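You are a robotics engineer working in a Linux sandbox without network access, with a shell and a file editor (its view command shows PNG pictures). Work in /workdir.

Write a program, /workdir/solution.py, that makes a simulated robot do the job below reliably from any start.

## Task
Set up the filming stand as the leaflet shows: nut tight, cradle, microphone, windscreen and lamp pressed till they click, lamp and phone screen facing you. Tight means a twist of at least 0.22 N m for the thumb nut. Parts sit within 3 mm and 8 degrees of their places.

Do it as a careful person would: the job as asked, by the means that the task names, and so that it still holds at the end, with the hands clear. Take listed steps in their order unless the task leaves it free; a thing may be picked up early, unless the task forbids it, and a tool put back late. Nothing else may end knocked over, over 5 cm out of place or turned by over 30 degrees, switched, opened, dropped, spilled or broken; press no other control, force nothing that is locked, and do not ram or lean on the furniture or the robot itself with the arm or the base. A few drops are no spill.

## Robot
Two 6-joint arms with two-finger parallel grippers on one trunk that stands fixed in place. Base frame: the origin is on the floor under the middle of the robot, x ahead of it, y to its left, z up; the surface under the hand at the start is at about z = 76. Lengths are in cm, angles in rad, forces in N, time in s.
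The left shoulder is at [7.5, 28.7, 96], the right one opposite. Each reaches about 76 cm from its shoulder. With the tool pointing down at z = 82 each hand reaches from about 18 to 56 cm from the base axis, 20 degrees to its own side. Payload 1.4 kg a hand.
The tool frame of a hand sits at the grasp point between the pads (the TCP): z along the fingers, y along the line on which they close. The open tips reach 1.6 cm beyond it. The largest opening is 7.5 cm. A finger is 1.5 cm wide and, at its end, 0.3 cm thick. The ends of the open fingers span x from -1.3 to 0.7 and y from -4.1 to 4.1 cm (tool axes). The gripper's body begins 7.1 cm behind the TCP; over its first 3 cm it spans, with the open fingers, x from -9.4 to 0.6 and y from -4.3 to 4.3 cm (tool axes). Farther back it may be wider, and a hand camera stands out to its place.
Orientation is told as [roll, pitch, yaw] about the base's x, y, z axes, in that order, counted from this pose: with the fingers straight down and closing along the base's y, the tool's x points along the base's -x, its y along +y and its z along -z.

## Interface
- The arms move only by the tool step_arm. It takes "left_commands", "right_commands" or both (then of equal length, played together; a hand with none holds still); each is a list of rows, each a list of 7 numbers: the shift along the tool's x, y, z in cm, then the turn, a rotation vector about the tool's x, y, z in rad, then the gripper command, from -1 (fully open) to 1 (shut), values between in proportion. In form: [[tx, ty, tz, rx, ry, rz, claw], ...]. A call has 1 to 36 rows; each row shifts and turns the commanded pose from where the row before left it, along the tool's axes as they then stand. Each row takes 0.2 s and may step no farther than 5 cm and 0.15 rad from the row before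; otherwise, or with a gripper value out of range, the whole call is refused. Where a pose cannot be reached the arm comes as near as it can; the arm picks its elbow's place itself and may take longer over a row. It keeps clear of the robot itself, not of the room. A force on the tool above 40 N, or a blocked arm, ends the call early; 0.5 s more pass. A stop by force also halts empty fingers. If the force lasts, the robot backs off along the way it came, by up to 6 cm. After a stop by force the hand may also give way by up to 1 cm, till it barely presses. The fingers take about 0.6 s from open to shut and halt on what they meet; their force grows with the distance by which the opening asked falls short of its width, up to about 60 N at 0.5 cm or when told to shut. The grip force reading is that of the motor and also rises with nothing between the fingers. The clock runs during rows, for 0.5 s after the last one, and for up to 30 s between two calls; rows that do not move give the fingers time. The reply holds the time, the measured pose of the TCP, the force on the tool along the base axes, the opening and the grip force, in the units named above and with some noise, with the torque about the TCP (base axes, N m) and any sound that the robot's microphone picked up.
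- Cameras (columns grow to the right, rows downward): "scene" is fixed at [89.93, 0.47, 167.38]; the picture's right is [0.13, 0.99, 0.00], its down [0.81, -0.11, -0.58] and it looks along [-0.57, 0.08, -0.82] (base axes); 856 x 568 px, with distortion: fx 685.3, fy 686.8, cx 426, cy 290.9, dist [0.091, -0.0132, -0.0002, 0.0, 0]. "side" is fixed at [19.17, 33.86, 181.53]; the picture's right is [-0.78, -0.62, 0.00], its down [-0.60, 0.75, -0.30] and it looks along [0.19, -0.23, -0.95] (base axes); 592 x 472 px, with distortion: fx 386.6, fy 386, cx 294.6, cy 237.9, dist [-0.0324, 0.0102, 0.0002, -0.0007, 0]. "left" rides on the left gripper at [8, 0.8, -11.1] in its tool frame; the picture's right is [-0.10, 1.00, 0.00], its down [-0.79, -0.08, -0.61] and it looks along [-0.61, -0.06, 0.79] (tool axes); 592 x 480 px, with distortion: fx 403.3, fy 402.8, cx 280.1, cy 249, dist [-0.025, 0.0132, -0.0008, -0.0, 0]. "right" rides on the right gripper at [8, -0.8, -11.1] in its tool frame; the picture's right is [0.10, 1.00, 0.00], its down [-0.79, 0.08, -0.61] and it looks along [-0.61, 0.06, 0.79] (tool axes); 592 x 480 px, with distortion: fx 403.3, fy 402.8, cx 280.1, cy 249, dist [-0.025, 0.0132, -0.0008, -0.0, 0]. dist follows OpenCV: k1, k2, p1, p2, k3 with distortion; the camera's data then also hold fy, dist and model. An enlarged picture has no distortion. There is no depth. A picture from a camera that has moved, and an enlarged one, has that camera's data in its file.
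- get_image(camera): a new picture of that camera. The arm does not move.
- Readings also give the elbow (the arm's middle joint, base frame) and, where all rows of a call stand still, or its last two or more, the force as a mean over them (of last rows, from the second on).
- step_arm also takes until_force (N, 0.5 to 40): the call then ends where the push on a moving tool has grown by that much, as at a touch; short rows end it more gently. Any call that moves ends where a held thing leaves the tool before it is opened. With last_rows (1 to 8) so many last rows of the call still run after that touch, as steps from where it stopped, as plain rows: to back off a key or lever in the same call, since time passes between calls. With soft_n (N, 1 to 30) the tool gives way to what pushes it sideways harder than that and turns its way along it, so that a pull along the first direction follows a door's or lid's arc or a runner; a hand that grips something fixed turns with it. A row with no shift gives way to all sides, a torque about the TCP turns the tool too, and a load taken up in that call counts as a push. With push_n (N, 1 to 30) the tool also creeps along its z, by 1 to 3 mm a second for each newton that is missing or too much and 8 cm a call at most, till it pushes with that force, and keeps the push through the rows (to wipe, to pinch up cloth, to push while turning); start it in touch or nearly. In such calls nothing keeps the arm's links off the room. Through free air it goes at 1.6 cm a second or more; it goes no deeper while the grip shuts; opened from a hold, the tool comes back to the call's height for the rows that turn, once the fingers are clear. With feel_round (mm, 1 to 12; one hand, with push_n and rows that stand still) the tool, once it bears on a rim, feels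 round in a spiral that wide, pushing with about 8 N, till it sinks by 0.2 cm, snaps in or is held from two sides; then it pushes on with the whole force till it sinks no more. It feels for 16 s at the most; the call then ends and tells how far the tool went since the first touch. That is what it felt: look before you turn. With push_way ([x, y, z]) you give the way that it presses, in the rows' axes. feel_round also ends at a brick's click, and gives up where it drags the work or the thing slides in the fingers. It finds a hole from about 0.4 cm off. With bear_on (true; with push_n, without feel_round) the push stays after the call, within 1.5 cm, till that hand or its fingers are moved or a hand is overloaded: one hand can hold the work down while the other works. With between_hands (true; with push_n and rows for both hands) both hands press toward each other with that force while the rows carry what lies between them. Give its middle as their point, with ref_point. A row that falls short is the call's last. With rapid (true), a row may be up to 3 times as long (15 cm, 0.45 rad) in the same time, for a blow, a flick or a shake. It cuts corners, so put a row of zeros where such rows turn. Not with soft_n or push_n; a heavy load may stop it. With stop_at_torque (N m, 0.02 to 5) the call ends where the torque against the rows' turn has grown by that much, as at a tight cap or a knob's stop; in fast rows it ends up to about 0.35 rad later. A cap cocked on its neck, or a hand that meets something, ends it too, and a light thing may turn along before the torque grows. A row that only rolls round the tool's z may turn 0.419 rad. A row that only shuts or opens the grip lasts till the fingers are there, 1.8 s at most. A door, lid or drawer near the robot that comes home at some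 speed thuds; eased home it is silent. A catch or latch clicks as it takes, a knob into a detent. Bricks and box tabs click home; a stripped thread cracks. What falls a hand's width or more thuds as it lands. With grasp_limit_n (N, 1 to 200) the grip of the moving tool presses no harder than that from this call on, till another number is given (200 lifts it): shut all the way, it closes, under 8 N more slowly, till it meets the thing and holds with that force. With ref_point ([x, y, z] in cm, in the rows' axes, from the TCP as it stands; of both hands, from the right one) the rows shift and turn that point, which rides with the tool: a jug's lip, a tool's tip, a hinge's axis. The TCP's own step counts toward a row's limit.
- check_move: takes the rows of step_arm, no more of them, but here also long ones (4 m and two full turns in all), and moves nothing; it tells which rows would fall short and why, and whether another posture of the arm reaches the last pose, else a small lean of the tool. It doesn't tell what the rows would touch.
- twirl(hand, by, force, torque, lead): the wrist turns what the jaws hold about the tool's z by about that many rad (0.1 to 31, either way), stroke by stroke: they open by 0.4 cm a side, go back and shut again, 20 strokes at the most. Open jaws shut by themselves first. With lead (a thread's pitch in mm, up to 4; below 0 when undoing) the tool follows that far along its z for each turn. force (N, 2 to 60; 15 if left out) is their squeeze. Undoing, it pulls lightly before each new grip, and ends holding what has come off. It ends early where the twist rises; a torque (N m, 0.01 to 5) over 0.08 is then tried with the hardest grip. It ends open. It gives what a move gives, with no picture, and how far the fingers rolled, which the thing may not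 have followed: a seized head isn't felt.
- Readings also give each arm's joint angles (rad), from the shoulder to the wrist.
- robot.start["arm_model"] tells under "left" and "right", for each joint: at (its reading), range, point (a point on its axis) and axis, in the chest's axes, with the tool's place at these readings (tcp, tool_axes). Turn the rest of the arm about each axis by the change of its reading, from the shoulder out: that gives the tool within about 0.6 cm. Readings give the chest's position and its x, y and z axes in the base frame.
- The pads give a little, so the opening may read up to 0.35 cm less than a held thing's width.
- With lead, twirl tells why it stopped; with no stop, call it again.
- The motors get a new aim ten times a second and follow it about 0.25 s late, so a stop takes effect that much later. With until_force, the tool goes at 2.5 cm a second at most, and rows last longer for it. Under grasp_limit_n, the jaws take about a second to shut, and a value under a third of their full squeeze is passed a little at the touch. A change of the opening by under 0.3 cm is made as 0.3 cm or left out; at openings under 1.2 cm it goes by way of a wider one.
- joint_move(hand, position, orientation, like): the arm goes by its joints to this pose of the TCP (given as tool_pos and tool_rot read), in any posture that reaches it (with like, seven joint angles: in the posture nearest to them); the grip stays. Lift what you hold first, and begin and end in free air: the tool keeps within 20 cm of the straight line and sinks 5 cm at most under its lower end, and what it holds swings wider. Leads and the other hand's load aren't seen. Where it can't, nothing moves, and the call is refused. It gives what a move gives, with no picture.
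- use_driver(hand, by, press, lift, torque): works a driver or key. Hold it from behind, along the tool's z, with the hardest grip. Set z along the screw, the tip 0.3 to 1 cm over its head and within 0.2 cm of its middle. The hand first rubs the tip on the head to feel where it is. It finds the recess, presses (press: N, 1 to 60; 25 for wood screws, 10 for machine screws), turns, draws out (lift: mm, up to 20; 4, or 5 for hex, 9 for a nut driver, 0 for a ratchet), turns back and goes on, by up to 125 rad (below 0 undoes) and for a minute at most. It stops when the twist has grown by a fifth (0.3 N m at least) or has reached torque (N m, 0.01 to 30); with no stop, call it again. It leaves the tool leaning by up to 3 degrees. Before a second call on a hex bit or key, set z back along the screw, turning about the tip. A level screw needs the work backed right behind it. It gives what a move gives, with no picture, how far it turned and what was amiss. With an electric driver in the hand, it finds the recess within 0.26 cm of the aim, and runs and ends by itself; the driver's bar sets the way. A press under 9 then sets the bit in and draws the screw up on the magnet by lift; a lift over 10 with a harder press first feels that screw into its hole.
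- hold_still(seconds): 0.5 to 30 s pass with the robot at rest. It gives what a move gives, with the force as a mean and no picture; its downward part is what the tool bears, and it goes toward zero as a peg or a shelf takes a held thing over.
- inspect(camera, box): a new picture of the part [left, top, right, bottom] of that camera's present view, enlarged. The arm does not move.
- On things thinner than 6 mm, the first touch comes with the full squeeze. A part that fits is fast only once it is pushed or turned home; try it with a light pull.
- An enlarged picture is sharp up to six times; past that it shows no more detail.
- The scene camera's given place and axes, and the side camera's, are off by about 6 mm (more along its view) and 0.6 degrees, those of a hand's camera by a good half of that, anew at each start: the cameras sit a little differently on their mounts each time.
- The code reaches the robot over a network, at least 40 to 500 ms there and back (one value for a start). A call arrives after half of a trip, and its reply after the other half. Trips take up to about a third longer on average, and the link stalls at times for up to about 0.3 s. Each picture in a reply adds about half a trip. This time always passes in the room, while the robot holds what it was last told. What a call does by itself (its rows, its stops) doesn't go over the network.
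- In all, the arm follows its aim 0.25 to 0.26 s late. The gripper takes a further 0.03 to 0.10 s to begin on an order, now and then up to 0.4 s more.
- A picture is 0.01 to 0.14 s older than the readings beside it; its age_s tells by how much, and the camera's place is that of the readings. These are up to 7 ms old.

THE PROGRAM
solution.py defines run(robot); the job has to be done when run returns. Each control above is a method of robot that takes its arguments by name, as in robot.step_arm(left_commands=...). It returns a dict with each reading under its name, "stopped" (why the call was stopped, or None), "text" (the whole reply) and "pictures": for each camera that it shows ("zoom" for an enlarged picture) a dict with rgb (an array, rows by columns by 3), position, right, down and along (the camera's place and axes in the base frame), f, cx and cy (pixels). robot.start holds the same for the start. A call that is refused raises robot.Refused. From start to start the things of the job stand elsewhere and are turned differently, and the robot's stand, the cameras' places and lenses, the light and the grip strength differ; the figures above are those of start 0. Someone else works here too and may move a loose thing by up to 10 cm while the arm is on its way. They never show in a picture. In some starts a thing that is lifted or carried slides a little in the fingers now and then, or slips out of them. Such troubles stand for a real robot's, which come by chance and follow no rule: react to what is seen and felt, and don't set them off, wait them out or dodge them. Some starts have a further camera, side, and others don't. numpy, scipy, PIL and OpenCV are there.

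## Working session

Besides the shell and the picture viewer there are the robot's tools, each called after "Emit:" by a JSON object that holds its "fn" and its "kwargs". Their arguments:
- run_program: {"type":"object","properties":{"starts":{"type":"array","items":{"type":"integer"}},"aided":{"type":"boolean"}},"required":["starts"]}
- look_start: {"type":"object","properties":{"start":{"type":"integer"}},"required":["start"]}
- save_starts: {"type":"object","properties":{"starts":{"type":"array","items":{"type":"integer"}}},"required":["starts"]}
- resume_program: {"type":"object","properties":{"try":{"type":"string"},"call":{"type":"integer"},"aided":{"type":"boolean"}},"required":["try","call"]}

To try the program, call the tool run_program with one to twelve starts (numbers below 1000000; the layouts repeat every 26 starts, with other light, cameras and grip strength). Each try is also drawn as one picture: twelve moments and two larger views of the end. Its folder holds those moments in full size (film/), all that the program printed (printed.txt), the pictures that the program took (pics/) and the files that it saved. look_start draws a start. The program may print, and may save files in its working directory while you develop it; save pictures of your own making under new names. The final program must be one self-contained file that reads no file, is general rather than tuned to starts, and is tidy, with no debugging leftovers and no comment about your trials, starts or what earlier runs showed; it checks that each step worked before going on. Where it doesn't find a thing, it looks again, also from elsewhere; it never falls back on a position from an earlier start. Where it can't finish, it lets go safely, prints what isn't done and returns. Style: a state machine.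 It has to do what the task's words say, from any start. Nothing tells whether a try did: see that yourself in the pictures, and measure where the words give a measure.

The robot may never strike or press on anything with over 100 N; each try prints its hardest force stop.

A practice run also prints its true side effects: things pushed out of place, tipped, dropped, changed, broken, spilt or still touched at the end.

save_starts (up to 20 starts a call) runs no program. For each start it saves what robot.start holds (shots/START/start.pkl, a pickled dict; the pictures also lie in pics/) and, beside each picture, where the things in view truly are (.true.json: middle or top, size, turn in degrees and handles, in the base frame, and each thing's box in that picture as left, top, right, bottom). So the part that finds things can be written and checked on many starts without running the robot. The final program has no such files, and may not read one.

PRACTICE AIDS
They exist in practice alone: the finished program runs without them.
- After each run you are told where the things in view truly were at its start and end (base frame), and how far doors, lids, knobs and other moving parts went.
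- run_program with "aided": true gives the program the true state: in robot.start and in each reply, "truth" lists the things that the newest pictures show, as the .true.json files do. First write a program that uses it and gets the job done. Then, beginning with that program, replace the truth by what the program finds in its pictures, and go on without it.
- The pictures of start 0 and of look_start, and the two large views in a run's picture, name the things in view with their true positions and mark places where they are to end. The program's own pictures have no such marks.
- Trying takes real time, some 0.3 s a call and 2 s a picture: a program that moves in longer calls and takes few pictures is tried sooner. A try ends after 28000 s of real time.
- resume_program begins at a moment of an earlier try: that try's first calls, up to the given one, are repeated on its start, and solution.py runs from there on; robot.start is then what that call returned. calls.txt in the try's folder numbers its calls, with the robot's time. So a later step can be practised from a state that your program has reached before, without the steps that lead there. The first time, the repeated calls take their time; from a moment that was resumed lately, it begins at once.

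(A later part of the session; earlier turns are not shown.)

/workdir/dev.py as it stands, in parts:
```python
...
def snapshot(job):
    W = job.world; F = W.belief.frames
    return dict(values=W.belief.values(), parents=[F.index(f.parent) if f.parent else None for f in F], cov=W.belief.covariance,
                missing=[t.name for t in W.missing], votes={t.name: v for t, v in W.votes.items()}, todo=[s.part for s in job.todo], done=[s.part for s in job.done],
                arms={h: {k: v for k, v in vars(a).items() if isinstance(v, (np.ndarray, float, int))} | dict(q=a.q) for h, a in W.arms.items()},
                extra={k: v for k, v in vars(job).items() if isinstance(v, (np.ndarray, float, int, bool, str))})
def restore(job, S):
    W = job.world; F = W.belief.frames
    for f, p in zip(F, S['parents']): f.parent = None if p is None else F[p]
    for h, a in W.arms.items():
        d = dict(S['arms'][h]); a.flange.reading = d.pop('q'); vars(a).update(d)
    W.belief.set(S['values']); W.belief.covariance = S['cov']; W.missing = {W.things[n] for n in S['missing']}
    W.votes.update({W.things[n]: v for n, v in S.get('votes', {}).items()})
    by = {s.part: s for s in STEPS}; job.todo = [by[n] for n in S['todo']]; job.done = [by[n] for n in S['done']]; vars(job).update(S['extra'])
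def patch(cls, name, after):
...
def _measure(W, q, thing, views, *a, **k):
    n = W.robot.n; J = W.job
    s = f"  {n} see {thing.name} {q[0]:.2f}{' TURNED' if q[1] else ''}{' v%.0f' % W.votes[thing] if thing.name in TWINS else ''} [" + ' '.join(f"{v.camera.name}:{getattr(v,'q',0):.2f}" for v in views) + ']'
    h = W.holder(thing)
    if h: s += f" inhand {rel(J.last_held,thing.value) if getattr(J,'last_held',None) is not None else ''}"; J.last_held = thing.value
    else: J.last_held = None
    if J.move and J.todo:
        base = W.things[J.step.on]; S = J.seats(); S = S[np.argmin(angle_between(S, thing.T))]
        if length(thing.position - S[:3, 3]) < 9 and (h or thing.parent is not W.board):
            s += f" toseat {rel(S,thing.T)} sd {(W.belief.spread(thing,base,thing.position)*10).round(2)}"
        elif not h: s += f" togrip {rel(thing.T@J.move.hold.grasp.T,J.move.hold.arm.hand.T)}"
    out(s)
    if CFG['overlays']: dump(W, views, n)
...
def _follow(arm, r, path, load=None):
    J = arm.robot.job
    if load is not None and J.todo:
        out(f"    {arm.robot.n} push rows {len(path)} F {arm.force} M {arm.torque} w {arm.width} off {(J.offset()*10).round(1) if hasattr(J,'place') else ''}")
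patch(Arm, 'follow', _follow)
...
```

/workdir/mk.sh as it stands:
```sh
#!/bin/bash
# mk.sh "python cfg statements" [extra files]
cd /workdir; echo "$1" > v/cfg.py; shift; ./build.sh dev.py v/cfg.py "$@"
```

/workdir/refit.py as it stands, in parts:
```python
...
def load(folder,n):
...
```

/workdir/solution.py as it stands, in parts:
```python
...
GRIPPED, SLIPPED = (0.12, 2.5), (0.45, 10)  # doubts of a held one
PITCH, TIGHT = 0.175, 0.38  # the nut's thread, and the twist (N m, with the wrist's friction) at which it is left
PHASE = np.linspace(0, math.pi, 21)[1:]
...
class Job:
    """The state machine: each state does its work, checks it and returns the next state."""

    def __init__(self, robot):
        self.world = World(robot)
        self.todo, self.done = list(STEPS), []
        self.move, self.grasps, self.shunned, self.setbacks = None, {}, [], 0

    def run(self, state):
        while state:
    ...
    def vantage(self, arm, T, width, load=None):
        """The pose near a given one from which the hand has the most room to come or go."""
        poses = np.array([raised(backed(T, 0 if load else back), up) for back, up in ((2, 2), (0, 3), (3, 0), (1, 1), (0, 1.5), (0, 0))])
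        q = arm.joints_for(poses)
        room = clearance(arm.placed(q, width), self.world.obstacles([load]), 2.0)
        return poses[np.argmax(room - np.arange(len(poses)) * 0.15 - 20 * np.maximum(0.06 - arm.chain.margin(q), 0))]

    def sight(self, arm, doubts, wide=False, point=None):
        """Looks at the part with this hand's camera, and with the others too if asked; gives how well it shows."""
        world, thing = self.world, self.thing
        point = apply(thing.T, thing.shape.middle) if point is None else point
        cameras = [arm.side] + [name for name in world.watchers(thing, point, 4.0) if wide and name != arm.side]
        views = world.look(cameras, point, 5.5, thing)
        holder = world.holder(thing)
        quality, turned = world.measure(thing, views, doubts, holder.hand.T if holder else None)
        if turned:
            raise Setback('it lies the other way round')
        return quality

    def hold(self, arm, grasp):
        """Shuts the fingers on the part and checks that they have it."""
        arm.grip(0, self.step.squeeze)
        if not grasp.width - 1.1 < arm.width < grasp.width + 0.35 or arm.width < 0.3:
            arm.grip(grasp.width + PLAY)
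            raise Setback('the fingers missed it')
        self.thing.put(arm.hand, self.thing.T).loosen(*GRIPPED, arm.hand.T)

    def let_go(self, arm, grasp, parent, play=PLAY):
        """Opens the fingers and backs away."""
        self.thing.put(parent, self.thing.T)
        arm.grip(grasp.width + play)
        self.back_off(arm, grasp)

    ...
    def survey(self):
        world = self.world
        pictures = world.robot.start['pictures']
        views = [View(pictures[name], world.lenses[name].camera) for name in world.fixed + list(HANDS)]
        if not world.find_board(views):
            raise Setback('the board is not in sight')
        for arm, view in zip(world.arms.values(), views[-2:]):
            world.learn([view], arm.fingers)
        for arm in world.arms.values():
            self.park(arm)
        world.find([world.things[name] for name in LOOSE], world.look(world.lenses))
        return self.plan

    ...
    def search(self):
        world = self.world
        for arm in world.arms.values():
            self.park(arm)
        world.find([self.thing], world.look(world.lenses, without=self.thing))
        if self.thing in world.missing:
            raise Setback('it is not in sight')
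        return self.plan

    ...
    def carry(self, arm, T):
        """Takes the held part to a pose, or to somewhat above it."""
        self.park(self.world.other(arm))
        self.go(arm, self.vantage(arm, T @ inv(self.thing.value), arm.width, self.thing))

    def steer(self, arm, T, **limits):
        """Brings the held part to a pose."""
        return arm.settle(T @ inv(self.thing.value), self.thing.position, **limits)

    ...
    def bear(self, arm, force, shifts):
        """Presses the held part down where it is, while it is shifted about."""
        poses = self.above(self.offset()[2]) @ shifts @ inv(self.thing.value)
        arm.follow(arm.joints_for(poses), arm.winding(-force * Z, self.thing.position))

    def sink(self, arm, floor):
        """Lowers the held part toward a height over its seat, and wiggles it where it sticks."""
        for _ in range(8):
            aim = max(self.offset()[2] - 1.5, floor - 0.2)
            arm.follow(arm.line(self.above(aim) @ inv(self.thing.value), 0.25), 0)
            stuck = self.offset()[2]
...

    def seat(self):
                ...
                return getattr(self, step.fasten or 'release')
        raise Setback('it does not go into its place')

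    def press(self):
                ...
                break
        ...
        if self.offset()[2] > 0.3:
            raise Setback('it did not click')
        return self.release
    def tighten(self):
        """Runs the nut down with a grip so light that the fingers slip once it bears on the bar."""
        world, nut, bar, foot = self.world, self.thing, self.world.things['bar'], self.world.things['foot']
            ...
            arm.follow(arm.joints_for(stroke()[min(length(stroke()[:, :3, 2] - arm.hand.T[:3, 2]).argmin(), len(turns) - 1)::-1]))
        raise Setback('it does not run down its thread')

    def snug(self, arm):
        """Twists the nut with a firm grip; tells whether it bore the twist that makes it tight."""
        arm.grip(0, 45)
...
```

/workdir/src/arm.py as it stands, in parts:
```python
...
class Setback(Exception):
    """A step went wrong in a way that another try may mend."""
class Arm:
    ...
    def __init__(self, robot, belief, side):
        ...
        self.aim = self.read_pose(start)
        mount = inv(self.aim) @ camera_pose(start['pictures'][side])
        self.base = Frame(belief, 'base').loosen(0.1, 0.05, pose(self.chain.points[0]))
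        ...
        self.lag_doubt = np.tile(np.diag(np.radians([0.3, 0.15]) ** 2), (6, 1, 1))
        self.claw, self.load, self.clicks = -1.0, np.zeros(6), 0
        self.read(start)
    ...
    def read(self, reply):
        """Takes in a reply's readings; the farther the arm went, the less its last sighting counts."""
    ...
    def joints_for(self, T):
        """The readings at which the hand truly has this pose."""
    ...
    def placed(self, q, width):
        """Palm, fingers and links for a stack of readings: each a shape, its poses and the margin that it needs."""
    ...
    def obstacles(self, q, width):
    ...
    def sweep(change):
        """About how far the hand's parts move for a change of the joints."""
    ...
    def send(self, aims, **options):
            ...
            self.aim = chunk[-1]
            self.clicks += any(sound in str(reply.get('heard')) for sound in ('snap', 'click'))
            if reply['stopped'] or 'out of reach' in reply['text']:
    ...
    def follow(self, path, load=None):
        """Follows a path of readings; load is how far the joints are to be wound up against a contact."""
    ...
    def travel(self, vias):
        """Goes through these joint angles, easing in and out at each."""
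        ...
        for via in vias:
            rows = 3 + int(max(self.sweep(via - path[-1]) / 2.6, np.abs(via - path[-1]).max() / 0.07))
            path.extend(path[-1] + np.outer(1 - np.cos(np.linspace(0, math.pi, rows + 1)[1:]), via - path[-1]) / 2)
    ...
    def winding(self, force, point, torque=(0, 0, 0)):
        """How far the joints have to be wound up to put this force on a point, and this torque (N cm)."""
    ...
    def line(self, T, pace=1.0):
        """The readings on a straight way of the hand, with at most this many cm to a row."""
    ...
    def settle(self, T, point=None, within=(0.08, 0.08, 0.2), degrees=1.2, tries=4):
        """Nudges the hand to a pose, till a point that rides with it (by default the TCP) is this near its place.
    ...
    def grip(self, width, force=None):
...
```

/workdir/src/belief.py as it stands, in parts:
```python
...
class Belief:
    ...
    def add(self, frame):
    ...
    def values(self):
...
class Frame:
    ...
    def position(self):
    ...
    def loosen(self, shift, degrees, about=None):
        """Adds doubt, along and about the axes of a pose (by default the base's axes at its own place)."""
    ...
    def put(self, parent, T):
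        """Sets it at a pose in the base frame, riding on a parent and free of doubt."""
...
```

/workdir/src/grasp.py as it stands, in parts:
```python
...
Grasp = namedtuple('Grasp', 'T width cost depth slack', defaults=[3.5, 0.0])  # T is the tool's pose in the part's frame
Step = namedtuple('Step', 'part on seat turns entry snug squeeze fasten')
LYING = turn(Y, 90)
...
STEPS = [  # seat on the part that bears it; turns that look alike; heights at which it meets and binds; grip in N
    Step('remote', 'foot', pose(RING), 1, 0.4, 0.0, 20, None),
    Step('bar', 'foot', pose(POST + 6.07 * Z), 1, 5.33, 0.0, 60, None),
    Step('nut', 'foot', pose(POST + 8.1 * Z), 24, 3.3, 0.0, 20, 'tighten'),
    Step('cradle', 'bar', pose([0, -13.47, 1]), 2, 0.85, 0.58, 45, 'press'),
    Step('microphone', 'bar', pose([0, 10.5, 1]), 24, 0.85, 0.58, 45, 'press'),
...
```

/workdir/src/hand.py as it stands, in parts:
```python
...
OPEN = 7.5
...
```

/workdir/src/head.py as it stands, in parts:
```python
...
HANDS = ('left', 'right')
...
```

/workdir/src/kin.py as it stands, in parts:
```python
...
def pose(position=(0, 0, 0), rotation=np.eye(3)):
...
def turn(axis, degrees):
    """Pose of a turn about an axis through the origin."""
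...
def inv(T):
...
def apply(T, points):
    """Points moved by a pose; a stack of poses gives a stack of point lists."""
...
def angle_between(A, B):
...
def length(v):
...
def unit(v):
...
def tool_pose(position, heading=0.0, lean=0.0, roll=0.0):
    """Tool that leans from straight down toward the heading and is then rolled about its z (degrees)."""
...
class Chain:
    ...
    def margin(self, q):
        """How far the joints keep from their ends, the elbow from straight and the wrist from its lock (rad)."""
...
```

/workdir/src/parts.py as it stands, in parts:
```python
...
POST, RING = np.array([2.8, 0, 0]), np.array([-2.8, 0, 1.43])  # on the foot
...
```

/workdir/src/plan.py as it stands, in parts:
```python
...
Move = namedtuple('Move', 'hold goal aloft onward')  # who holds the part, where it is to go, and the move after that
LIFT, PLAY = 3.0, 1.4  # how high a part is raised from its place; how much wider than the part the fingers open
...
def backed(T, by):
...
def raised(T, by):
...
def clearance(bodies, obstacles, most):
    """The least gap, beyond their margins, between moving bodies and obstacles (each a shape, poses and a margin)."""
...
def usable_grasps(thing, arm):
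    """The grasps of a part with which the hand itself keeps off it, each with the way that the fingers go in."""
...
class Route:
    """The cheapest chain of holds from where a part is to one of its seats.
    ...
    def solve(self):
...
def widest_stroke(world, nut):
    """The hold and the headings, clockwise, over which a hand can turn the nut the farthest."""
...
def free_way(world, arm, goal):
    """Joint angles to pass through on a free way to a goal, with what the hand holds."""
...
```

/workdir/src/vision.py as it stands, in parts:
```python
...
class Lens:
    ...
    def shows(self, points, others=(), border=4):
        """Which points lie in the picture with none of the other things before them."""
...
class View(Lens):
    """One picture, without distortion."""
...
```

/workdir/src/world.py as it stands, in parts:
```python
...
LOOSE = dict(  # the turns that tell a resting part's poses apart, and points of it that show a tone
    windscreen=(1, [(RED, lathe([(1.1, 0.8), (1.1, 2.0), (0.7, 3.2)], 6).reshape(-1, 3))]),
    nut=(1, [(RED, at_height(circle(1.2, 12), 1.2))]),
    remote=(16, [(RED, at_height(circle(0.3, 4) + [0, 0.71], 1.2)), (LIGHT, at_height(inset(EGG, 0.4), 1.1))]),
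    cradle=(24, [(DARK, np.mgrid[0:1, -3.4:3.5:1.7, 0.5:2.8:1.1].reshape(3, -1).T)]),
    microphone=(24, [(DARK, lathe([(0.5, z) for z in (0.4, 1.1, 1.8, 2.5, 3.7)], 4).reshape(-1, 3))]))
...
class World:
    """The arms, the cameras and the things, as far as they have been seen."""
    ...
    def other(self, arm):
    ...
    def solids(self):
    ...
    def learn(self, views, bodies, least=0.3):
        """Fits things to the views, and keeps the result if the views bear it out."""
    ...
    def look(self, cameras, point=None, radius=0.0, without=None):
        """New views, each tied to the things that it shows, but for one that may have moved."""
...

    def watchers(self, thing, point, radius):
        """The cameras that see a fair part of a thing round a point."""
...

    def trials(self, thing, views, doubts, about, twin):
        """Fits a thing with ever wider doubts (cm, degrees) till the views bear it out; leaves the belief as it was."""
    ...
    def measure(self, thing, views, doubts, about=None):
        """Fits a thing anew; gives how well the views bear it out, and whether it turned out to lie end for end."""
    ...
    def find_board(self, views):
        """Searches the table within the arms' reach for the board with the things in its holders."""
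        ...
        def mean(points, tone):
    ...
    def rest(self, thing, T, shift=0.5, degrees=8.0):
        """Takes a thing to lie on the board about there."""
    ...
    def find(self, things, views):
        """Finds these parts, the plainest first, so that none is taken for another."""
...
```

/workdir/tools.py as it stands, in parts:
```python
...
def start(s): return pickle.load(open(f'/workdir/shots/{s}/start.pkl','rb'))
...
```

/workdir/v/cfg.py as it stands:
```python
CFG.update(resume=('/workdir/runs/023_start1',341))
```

```bash
cd /workdir && cp src/job.py old/job_v1.py && cat > src/job.py <<'E'


# ---------------------------------------------------------------- the job

STILL = (0.02, 0.4)  # doubts (cm, degrees) of any part, then of a resting one and of a held one, ever wider
RESTING = [([0.25, 0.25, 0.04], [1, 1, 4]), ([0.9, 0.9, 0.2], [6, 6, 14])]
HELD = [(0.12, 2.5), (0.45, 10), (0.8, [10, 30, 10])]
PITCH, TIGHT = 0.175, 0.38  # the nut's thread, and the twist (N m, with the wrist's friction) at which it is left
PHASE = np.linspace(0, math.pi, 21)[1:]
WIGGLE = (pose(0.35 * np.sin(PHASE)[:, None] * np.c_[np.cos(5 * PHASE), np.sin(5 * PHASE), 0 * PHASE])
          @ turn(Z, 2.5 * np.sin(PHASE) * np.sin(7 * PHASE)))


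class Job:
    """The state machine: each state does its work, checks it and returns the next state."""

    def __init__(self, robot):
        self.world = World(robot)
        self.todo, self.grasps, self.setbacks, self.checks = list(STEPS), {}, 0, 0
        self.begin_step()

    def run(self, state):
        while state:
            try:
                state = state()
            except (Setback, self.world.robot.Refused) as trouble:
                print(f'{self.step.part if self.todo else "at the end"}: {trouble}')
                self.setbacks += 1
                state = self.recover if self.setbacks < 10 and self.todo else self.finish if self.setbacks < 14 else None
        print('Not done: ' + ', '.join(step.part for step in self.todo) if self.todo else 'The stand is set up.')

    def begin_step(self):
        self.move, self.shunned, self.setbacks, self.plans = None, [], 0, 0
        for arm in self.world.arms.values():
            arm.clicked = False

    @property
    def step(self):
        return self.todo[0]

    @property
    def thing(self):
        return self.world.things[self.step.part]

    def seats(self, step):
        """The poses in which a part is home."""
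        return self.world.things[step.on].T @ step.seat @ turn(Z, np.arange(step.turns) * 360 / step.turns)

    def above(self, height, like=None):
        """The pose this far over the seat that is turned most like the part."""
        seats = self.seats(self.step)
        return seats[angle_between(seats, self.thing.T if like is None else like).argmin()] @ pose(height * Z)

    def offset(self):
        return apply(inv(self.above(0)), self.thing.position)

    def is_in(self, height, within=0.2):
        """Whether the part stands on its seat's axis, no higher than this."""
        (x, y, z), tilt = self.offset(), angle_between(self.above(0), self.thing.T)
        return math.hypot(x, y) < within and -0.5 < z < height + within and tilt < self.step.sway + 180 / self.step.turns * (self.step.turns > 2)

    # -------- moves that several states share

    def go(self, arm, T):
        goal = arm.joints_for(T)
        if arm.sweep(goal - arm.q) > 0.5:
            arm.travel(free_way(self.world, arm, goal))

    def park(self, arm):
        T = tool_pose([20, 36 * arm.sign, 101], -12 * arm.sign, 15)
        if length(arm.hand.position - T[:3, 3]) > 4:
            self.go(arm, T)

    def vantage(self, arm, T, load=None):
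        """The pose near a given one from which the hand has the most room to come or go."""
        poses = np.array([raised(backed(T, 0 if load else back), up) for back, up in ((2, 2), (0, 3), (3, 0), (1, 1), (0, 1.5), (0, 0))])
        q = arm.joints_for(poses)
        room = clearance(arm.placed(q, arm.width), self.world.obstacles([load]), 2.0)
        return poses[np.argmax(room - np.arange(len(poses)) * 0.15 - 20 * np.maximum(0.06 - arm.chain.margin(q), 0))]

    def sight(self, arm, doubts, others=0, at_seat=False):
        """Measures the part anew, with this hand's camera and so many others."""
        world, thing = self.world, self.thing
        point, holder = thing.position if at_seat else apply(thing.T, thing.shape.middle), world.holder(thing)
        views = world.look([arm.side] + world.watchers(thing, point, arm.side)[:others], point, 5.5, thing)
        quality, turned = world.measure(thing, views, doubts, holder.hand.T if holder else None)
        if turned:
            raise Setback('it lies the other way round')
        if quality < 0.35 and others < 3:
            self.sight(arm, doubts + (HELD if holder else RESTING)[1:], 3, at_seat)
        elif quality < 0.35:
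            if not holder:
                world.missing.add(thing)
            raise Setback('it does not show where it was')

    def reach_for(self, arm, grasp):
        """Brings the open fingers round the part; tells whether it lay as it was thought to."""
        thing, doubts = self.thing, HELD if self.world.holder(self.thing) else RESTING
        planned = thing.T @ grasp.T
        arm.grip(grasp.width + PLAY)
        self.go(arm, self.vantage(arm, backed(planned, grasp.depth)))
        self.sight(arm, doubts, 1)
        for back in (grasp.depth - 0.7, 0):
            target = thing.T @ grasp.T
            if length(target[:3, 3] - planned[:3, 3]) > 0.8 or angle_between(target, planned) > 6:
                return False
            arm.settle(backed(target, back), within=0.2, degrees=2, tries=2)
            self.sight(arm, [STILL, doubts[0]])
        arm.settle(thing.T @ grasp.T, within=0.15, degrees=2, tries=3)
        return True

    def hold(self, arm, grasp):
        """Shuts the fingers on the part and checks that they have it."""
        arm.grip(0, self.step.squeeze)
        if not max(grasp.width - 1.1, 0.3) < arm.width < grasp.width + 0.35:
            raise Setback('the fingers missed it')
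        self.thing.put(arm.hand, self.thing.T).loosen(*HELD[0], arm.hand.T)

    def let_go(self, arm, grasp, parent, play=PLAY):
        """Opens the fingers and backs away."""
        self.thing.put(parent, self.thing.T)
        arm.grip(grasp.width + play)
        self.back_off(arm, grasp.depth)

    def back_off(self, arm, depth):
        out = backed(arm.hand.T, depth)
        path = np.vstack([arm.line(out, 0.8), arm.joints_for(self.vantage(arm, out))])
        arm.follow(path[np.r_[True, np.minimum.accumulate(arm.chain.margin(path[1:])) > 0.02]])

    def carry(self, arm, T):
        """Takes the held part to a pose, or to somewhat above it."""
        self.park(self.world.other(arm))
        self.go(arm, self.vantage(arm, T @ inv(self.thing.value), self.thing))

    def steer(self, arm, T, **limits):
        """Brings the held part to a pose."""
        arm.settle(T @ inv(self.thing.value), self.thing.position, **limits)

    def bear(self, arm, force, shifts):
        """Presses the held part down where it is, while it is shifted about."""
        poses = self.above(self.offset()[2]) @ shifts @ inv(self.thing.value)
        arm.follow(arm.joints_for(poses), arm.winding(-force * Z, self.thing.position))

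    def sink(self, arm, floor):
        """Lowers the held part toward a height over its seat, and wiggles it where it sticks."""
        for _ in range(8):
            aim = max(self.offset()[2] - 1.5, floor - 0.2)
            arm.follow(arm.line(self.above(aim) @ inv(self.thing.value), 0.25), 0)
            stuck = self.offset()[2]
            if stuck > aim + 0.35 or aim < floor:
                for force in (2.0, 4.0):
                    if self.offset()[2] > max(floor + 0.08, stuck - 0.3):
                        self.bear(arm, force, WIGGLE)
                if self.offset()[2] > stuck - 0.3 or self.offset()[2] < floor + 0.15:
                    break
        if arm.load.any():
            self.bear(arm, 0.5, pose(np.zeros((2, 3))))

    def snug(self, arm):
        """Twists the nut with a firm grip; tells whether it bore the twist that makes it tight."""
        arm.grip(0, 45)
        axis, twists = pose(self.thing.position), [0.0]
        while len(twists) < 20 and np.mean(twists[-2:]) < TIGHT:
            wound = arm.winding(np.zeros(3), axis[:3, 3], -min(25 + 8 * len(twists), 52) * Z)
            arm.follow(arm.joints_for(axis @ turn(Z, [-0.6, -1.2]) @ inv(axis) @ arm.hand.T), wound)
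            twists.append(arm.torque[2])
        arm.follow([arm.q], 0)
        return np.mean(twists[-2:]) >= TIGHT

    # -------- states

    def survey(self):
        world = self.world
        pictures = world.robot.start['pictures']
        views = [View(pictures[name], world.lenses[name].camera) for name in world.fixed + list(HANDS)]
        if not world.find_board(views):
            raise Setback('the board is not in sight')
        for arm, view in zip(world.arms.values(), views[-2:]):
            world.learn([view], arm.fingers)
        for arm in world.arms.values():
            self.park(arm)
        world.find([world.things[name] for name in LOOSE], world.look(world.lenses))
        return self.plan

    def plan(self):
        world, step, thing = self.world, self.step, self.thing
        self.plans += 1
        if self.plans > 30:
            return self.finish
        if thing in world.missing:
            return self.search
        if step.fasten == 'tighten' and self.is_in(step.snug) and not world.holder(thing):
            return self.tighten
        if thing.name not in self.grasps:
            self.grasps[thing.name] = usable_grasps(thing, world.arms['left'])
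        seats = raised(self.seats(step), step.snug * (step.fasten == 'tighten'))
        self.move = Route(world, step, self.grasps[thing.name], seats, self.shunned).solve()
        if not world.holder(thing):
            return self.pick
        return self.seat if not self.move.onward else self.hand_over if self.move.aloft else self.set_down

    def search(self):
        world = self.world
        for arm in world.arms.values():
            self.park(arm)
        world.find([self.thing], world.look(world.lenses))
        if self.thing in world.missing:
            raise Setback('it is not in sight')
        return self.plan

    def pick(self):
        arm, grasp = self.move.hold
        self.park(self.world.other(arm))
        if not self.reach_for(arm, grasp):
            self.back_off(arm, 1.0)
            return self.plan
        self.hold(arm, grasp)
        if self.step.fasten == 'press' and self.is_in(self.step.snug):
            return self.press
        arm.follow(arm.line(raised(arm.hand.T, LIFT), 0.6))
        self.sight(arm, HELD, 1)
        return self.plan

    def hand_over(self):
        (giver, given), (taker, taken) = self.move.hold, self.move.onward.hold
        self.park(taker)
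        self.go(giver, self.move.goal @ inv(self.thing.value))
        if not self.reach_for(taker, taken):
            self.back_off(taker, 1.0)
            return self.plan
        self.hold(taker, taken)
        giver.grip(given.width + PLAY)
        self.back_off(giver, given.depth)
        self.sight(taker, HELD, 1)
        return self.plan

    def set_down(self):
        (arm, grasp), goal = self.move.hold, self.move.goal
        self.carry(arm, raised(goal, 1.5))
        self.sight(arm, HELD)
        self.steer(arm, raised(goal, 0.6), within=0.2, tries=2)
        arm.follow(arm.line(raised(goal, -0.1) @ inv(self.thing.value), 0.25), 0)
        self.let_go(arm, grasp, self.world.board)
        self.world.rest(self.thing, goal)
        self.sight(arm, RESTING)
        return self.plan

    def seat(self):
        step, arm, height = self.step, self.move.hold.arm, self.step.entry
        self.world.things['foot'].loosen([0.05, 0.05, 0], [0, 0, 0.4])
        self.carry(arm, self.above(height + 1.0, self.move.goal))
        self.sight(arm, HELD, 1, True)
        for attempt in range(4):
            self.steer(arm, self.above(height + 0.3), tries=3)
            self.sight(arm, [STILL, *HELD], 2, True)
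            self.steer(arm, self.above(height + 0.25), tries=2)
            self.sink(arm, step.snug)
            self.sight(arm, [(0.05, 1.0), *HELD[1:]], 1, True)
            if self.is_in(step.snug):
                return getattr(self, step.fasten or 'release')
            height = self.offset()[2]
        raise Setback('it does not go into its place')

    def press(self):
        thing, arm, force = self.thing, self.move.hold.arm, 3
        home, newton = arm.joints_for(raised(arm.hand.T, -self.offset()[2])), arm.winding(-Z, thing.position)
        while not arm.clicked and force < 27:
            force += 3
            arm.follow([home] * 3, np.outer(force - np.arange(3)[::-1], newton))
        arm.follow([home] * 6, np.outer(np.linspace(force, 1, 7)[1:], newton))
        if not arm.clicked:
            self.sight(arm, HELD, 1, True)
            raise Setback('it did not click')
        thing.put(arm.hand, self.above(0))
        return self.release

    def tighten(self):
        """Runs the nut down with a grip so light that the fingers slip once it bears on the bar."""
        world, nut, bar, foot = self.world, self.thing, self.world.things['bar'], self.world.things['foot']
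        if world.holder(nut):
            self.let_go(*self.move.hold, foot)
        hold, headings = widest_stroke(world, nut)
        (arm, grasp), turns = hold, turn(Z, np.linspace(headings[0], headings[-1], 2 + int(np.ptp(headings) / 7)))
        self.move, middle = Move(hold, nut.T, False, None), len(turns) // 2
        stroke = lambda: pose(nut.position) @ turns @ grasp.T
        self.park(world.other(arm))
        nut.put(foot, pose(nut.position) @ turns[middle])
        if not self.reach_for(arm, grasp):
            raise Setback('it is not on its thread')
        lead, at = PITCH * np.ptp(headings) / 360, middle
        for count in range(1, int(1.6 / lead)):
            arm.follow(arm.joints_for(stroke()[at::-1]))
            arm.grip(0, 9)
            arm.follow(arm.joints_for(raised(stroke(), -0.1)), 0)
            twist, at = arm.torque[2], len(turns) - 1
            nut.put(foot, raised(nut.T, -lead))
            if count % 5 == 0 or self.offset()[2] < 0.12:
                bar.loosen(0.03, [3, 0.5, 1], foot.T @ STEPS[1].seat)
                self.sight(arm, [([0.03, 0.03, 0.15], 0.5)], 1)
            arm.grip(grasp.width + 1.1)
            if self.offset()[2] < (0.12 if twist > 0.16 or count % 5 == 0 else 0.0):
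                arm.follow(arm.joints_for(stroke()[:middle - 1:-1]))
                if self.snug(arm):
                    return self.release
                arm.grip(grasp.width + 1.1)
                at = max(middle - 3, 0)
        raise Setback('it does not run down its thread')

    def release(self):
        (arm, grasp), step = self.move.hold, self.step
        self.let_go(arm, grasp, self.world.things[step.on], 0.8)
        self.sight(arm, [(0.1, [step.sway / 2, 2, 2]), (0.5, 10)], 1, True)
        if not self.is_in(step.sway / 70, 0.25):
            raise Setback('it did not stay in its place')
        self.todo.pop(0)
        self.begin_step()
        return self.plan if self.todo else self.check

    def check(self):
        """Looks the whole stand over, and takes up again any step that no longer holds."""
        world = self.world
        for arm in world.arms.values():
            self.park(arm)
        self.checks += 1
        views = world.look(world.lenses, world.things['nut'].position + 3 * Z, 19.0)
        for step in STEPS:
            self.todo.insert(0, step)
            if world.measure(self.thing, views, [(0.05, 1.0), (0.5, 8)])[0] < 0.2 < world.shown(self.thing, views):
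                world.missing.add(self.thing)
            elif self.is_in(0, 0.3):
                self.todo.pop(0)
        self.todo.reverse()
        return self.plan if self.todo and self.checks < 3 else None

    def recover(self):
        """Takes stock of what the hands hold, and brings them out of tight places."""
        world, thing = self.world, self.thing
        holder = world.holder(thing)
        if self.move:
            self.shunned.append((self.move.hold.arm, self.move.hold.grasp.T))
        if holder:
            holder.grip(0, self.step.squeeze)
            if holder.width < 0.3:
                world.missing.add(thing.put(world.board, thing.T))
        for arm in world.arms.values():
            if arm is world.holder(thing):
                over_seat = length(self.offset()[:2]) < 2
                rise = min(self.step.entry + 1.5 - self.offset()[2] if over_seat else LIFT, world.board.position[2] + 20 - thing.position[2])
                if rise > 0.5:
                    arm.follow(arm.line(raised(arm.hand.T, rise), 0.5))
            elif clearance(arm.placed(arm.q[None], arm.width), world.obstacles(), 2.5)[0] < 2.5:
                arm.grip(min(max(arm.width, self.move.hold.grasp.width if self.move else 0) + 0.8, OPEN))
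                self.back_off(arm, 3.5)
        self.move = None
        return self.plan

    def finish(self):
        """Gives up: puts down what is held and takes the hands away."""
        world = self.world
        holder = self.todo and world.holder(self.thing)
        if holder:
            drop = apply(self.thing.T, self.thing.shape.cloud)[:, 2].min() - world.board.position[2]
            with contextlib.suppress(Setback):
                holder.follow(holder.line(raised(holder.hand.T, -drop), 0.5), 0)
            self.let_go(holder, Grasp(None, holder.width, 0), world.board)
        for arm in world.arms.values():
            self.park(arm)


def run(robot):
    job = Job(robot)
    job.run(job.survey)
E
python3 - <<'E'
def sub(path, a, b):
    s=open(path).read(); assert s.count(a)==1, (path, a, s.count(a)); open(path,'w').write(s.replace(a,b))
s=open('src/grasp.py').read()
a=s.index("STEPS = "); b=s.index("LEANS =")
s=s[:a]+'''STEPS = [  # seat on the part that bears it; turns that look alike; heights at which it meets and binds; tilt allowed; grip
    Step('remote', 'foot', pose(RING), 1, 0.4, 0.0, 6, 20, None),
    Step('bar', 'foot', pose(POST + 6.07 * Z), 1, 5.33, 0.0, 18, 60, None),
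    Step('nut', 'foot', pose(POST + 7.05 * Z), 24, 4.35, 1.05, 6, 20, 'tighten'),
    Step('cradle', 'bar', pose([0, -13.47, 1]), 2, 0.85, 0.58, 6, 45, 'press'),
    Step('microphone', 'bar', pose([0, 10.5, 1]), 24, 0.85, 0.5, 6, 45, 'press'),
    Step('windscreen', 'microphone', pose(3.6 * Z), 24, 2.65, 1.5, 7, 12, 'press'),
    Step('phone', 'cradle', pose(0.35 * Z), 1, 2.8, 0.0, 6, 40, None),
    Step('lamp', 'foot', pose(POST + 9.0 * Z), 1, 2.4, 1.2, 6, 50, 'press')]
'''+s[b:]
s=s.replace("entry snug squeeze","entry snug sway squeeze")
open('src/grasp.py','w').write(s)
sub('src/arm.py',"self.clicks += any(","self.clicked |= any(")
sub('src/arm.py',"self.claw, self.load, self.clicks = -1.0, np.zeros(6), 0","self.claw, self.load, self.clicked = -1.0, np.zeros(6), False")
sub('src/arm.py',"/ 2.6, np.abs(via - path[-1]).max() / 0.07))","/ 3.2, np.abs(via - path[-1]).max() / 0.085))")
s=open('src/world.py').read()
a=s.index("    def watchers("); b=s.index("    def trials(")
s=s[:a]+'''    def watchers(self, thing, point, first):
        """The cameras that add the most to a first one's view of a thing round a point, the best first."""
        cloud = apply(thing.T, thing.shape.cloud)
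        cloud = cloud[np.argsort(length(cloud - point))[:max(20, (length(cloud - point) < 4).sum())]]
        others, merits = [body for body in self.solids() if body is not thing], {}
        for name, lens in self.lenses.items():
            shown, ray = lens.shows(cloud, others).mean(), point - lens.camera.position
            if name != first and shown > 0.2:
                across = length(np.cross(unit(ray), unit(point - self.lenses[first].camera.position)))
                merits[name] = shown * (0.3 + across) * min(lens.f / length(ray), 8)
        return sorted(merits, key=merits.get, reverse=True)

    def shown(self, thing, views):
        """The largest share of a thing that one of the views should show."""
        others = [body for body in self.solids() if body is not thing]
        return max(view.shows(apply(thing.T, thing.shape.cloud), others).mean() for view in views)

'''+s[b:]
open('src/world.py','w').write(s)
d=open('dev.py').read()
d=d.replace(", done=[s.part for s in job.done]","").replace(" job.done = [by[n] for n in S['done']];","")
d=d.replace("S = J.seats();","S = J.seats(J.step);").replace("{(J.offset()*10).round(1) if hasattr(J,'place') else ''}","{(J.offset()*10).round(1)}")
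d=d.replace("if J.move and J.todo:","if J.todo and thing is J.thing:").replace("elif not h: s +=","elif not h and J.move: s +=")
open('dev.py','w').write(d)
E
./mk.sh "CFG.update(resume=('/workdir/runs/024_start1',408),state='recover',replan=False)"; ls runs/024_start1/ck
```

```text
341.pkl
350.pkl
365.pkl
380.pkl
389.pkl
394.pkl
408.pkl
409.pkl
410.pkl
```

```bash
cd /workdir && ls && wc -l src/*.py && cat mk.sh build.sh lg.sh
```

```text
__pycache__
armdata.pkl
build.sh
cad.json
cad0.py
cadfit.py
camfix.pkl
dev.py
exp.py
finger.npy
lg.sh
mk.sh
mont.py
old
par.sh
pics
refit.py
runs
shots
solution.py
src
start0
t1.py
t2.py
t3.py
t4.py
t5.py
t6.py
t7.py
t8.py
t9.py
tools.py
v
  165 src/arm.py
  108 src/belief.py
   94 src/grasp.py
   41 src/hand.py
   19 src/head.py
  372 src/job.py
  145 src/kin.py
   82 src/parts.py
  249 src/plan.py
  148 src/shape.py
  257 src/vision.py
  235 src/world.py
 1915 total
#!/bin/bash
# mk.sh "python cfg statements" [extra files]
cd /workdir; echo "$1" > v/cfg.py; shift; ./build.sh dev.py v/cfg.py "$@"
#!/bin/bash
# build.sh [extra files] -> solution.py
cd /workdir; F=""; for f in head kin shape parts hand grasp belief vision arm world plan job; do [ -f src/$f.py ] && F="$F src/$f.py"; done; cat $F "$@" > solution.py; python3 -m py_compile solution.py
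#!/bin/bash
# lg.sh run [from] [to] : compact log
f=$(ls -d /workdir/runs/$1*/ | head -1)log.txt
sed 's/ sd \[.*//; s/\[\([a-z]*:[0-9.]* *\)*\] //; s/  */ /g; s/\[ /[/g' $f | sed -n "${2:-1},${3:-999}p" | cut -c1-${W:-200}
```

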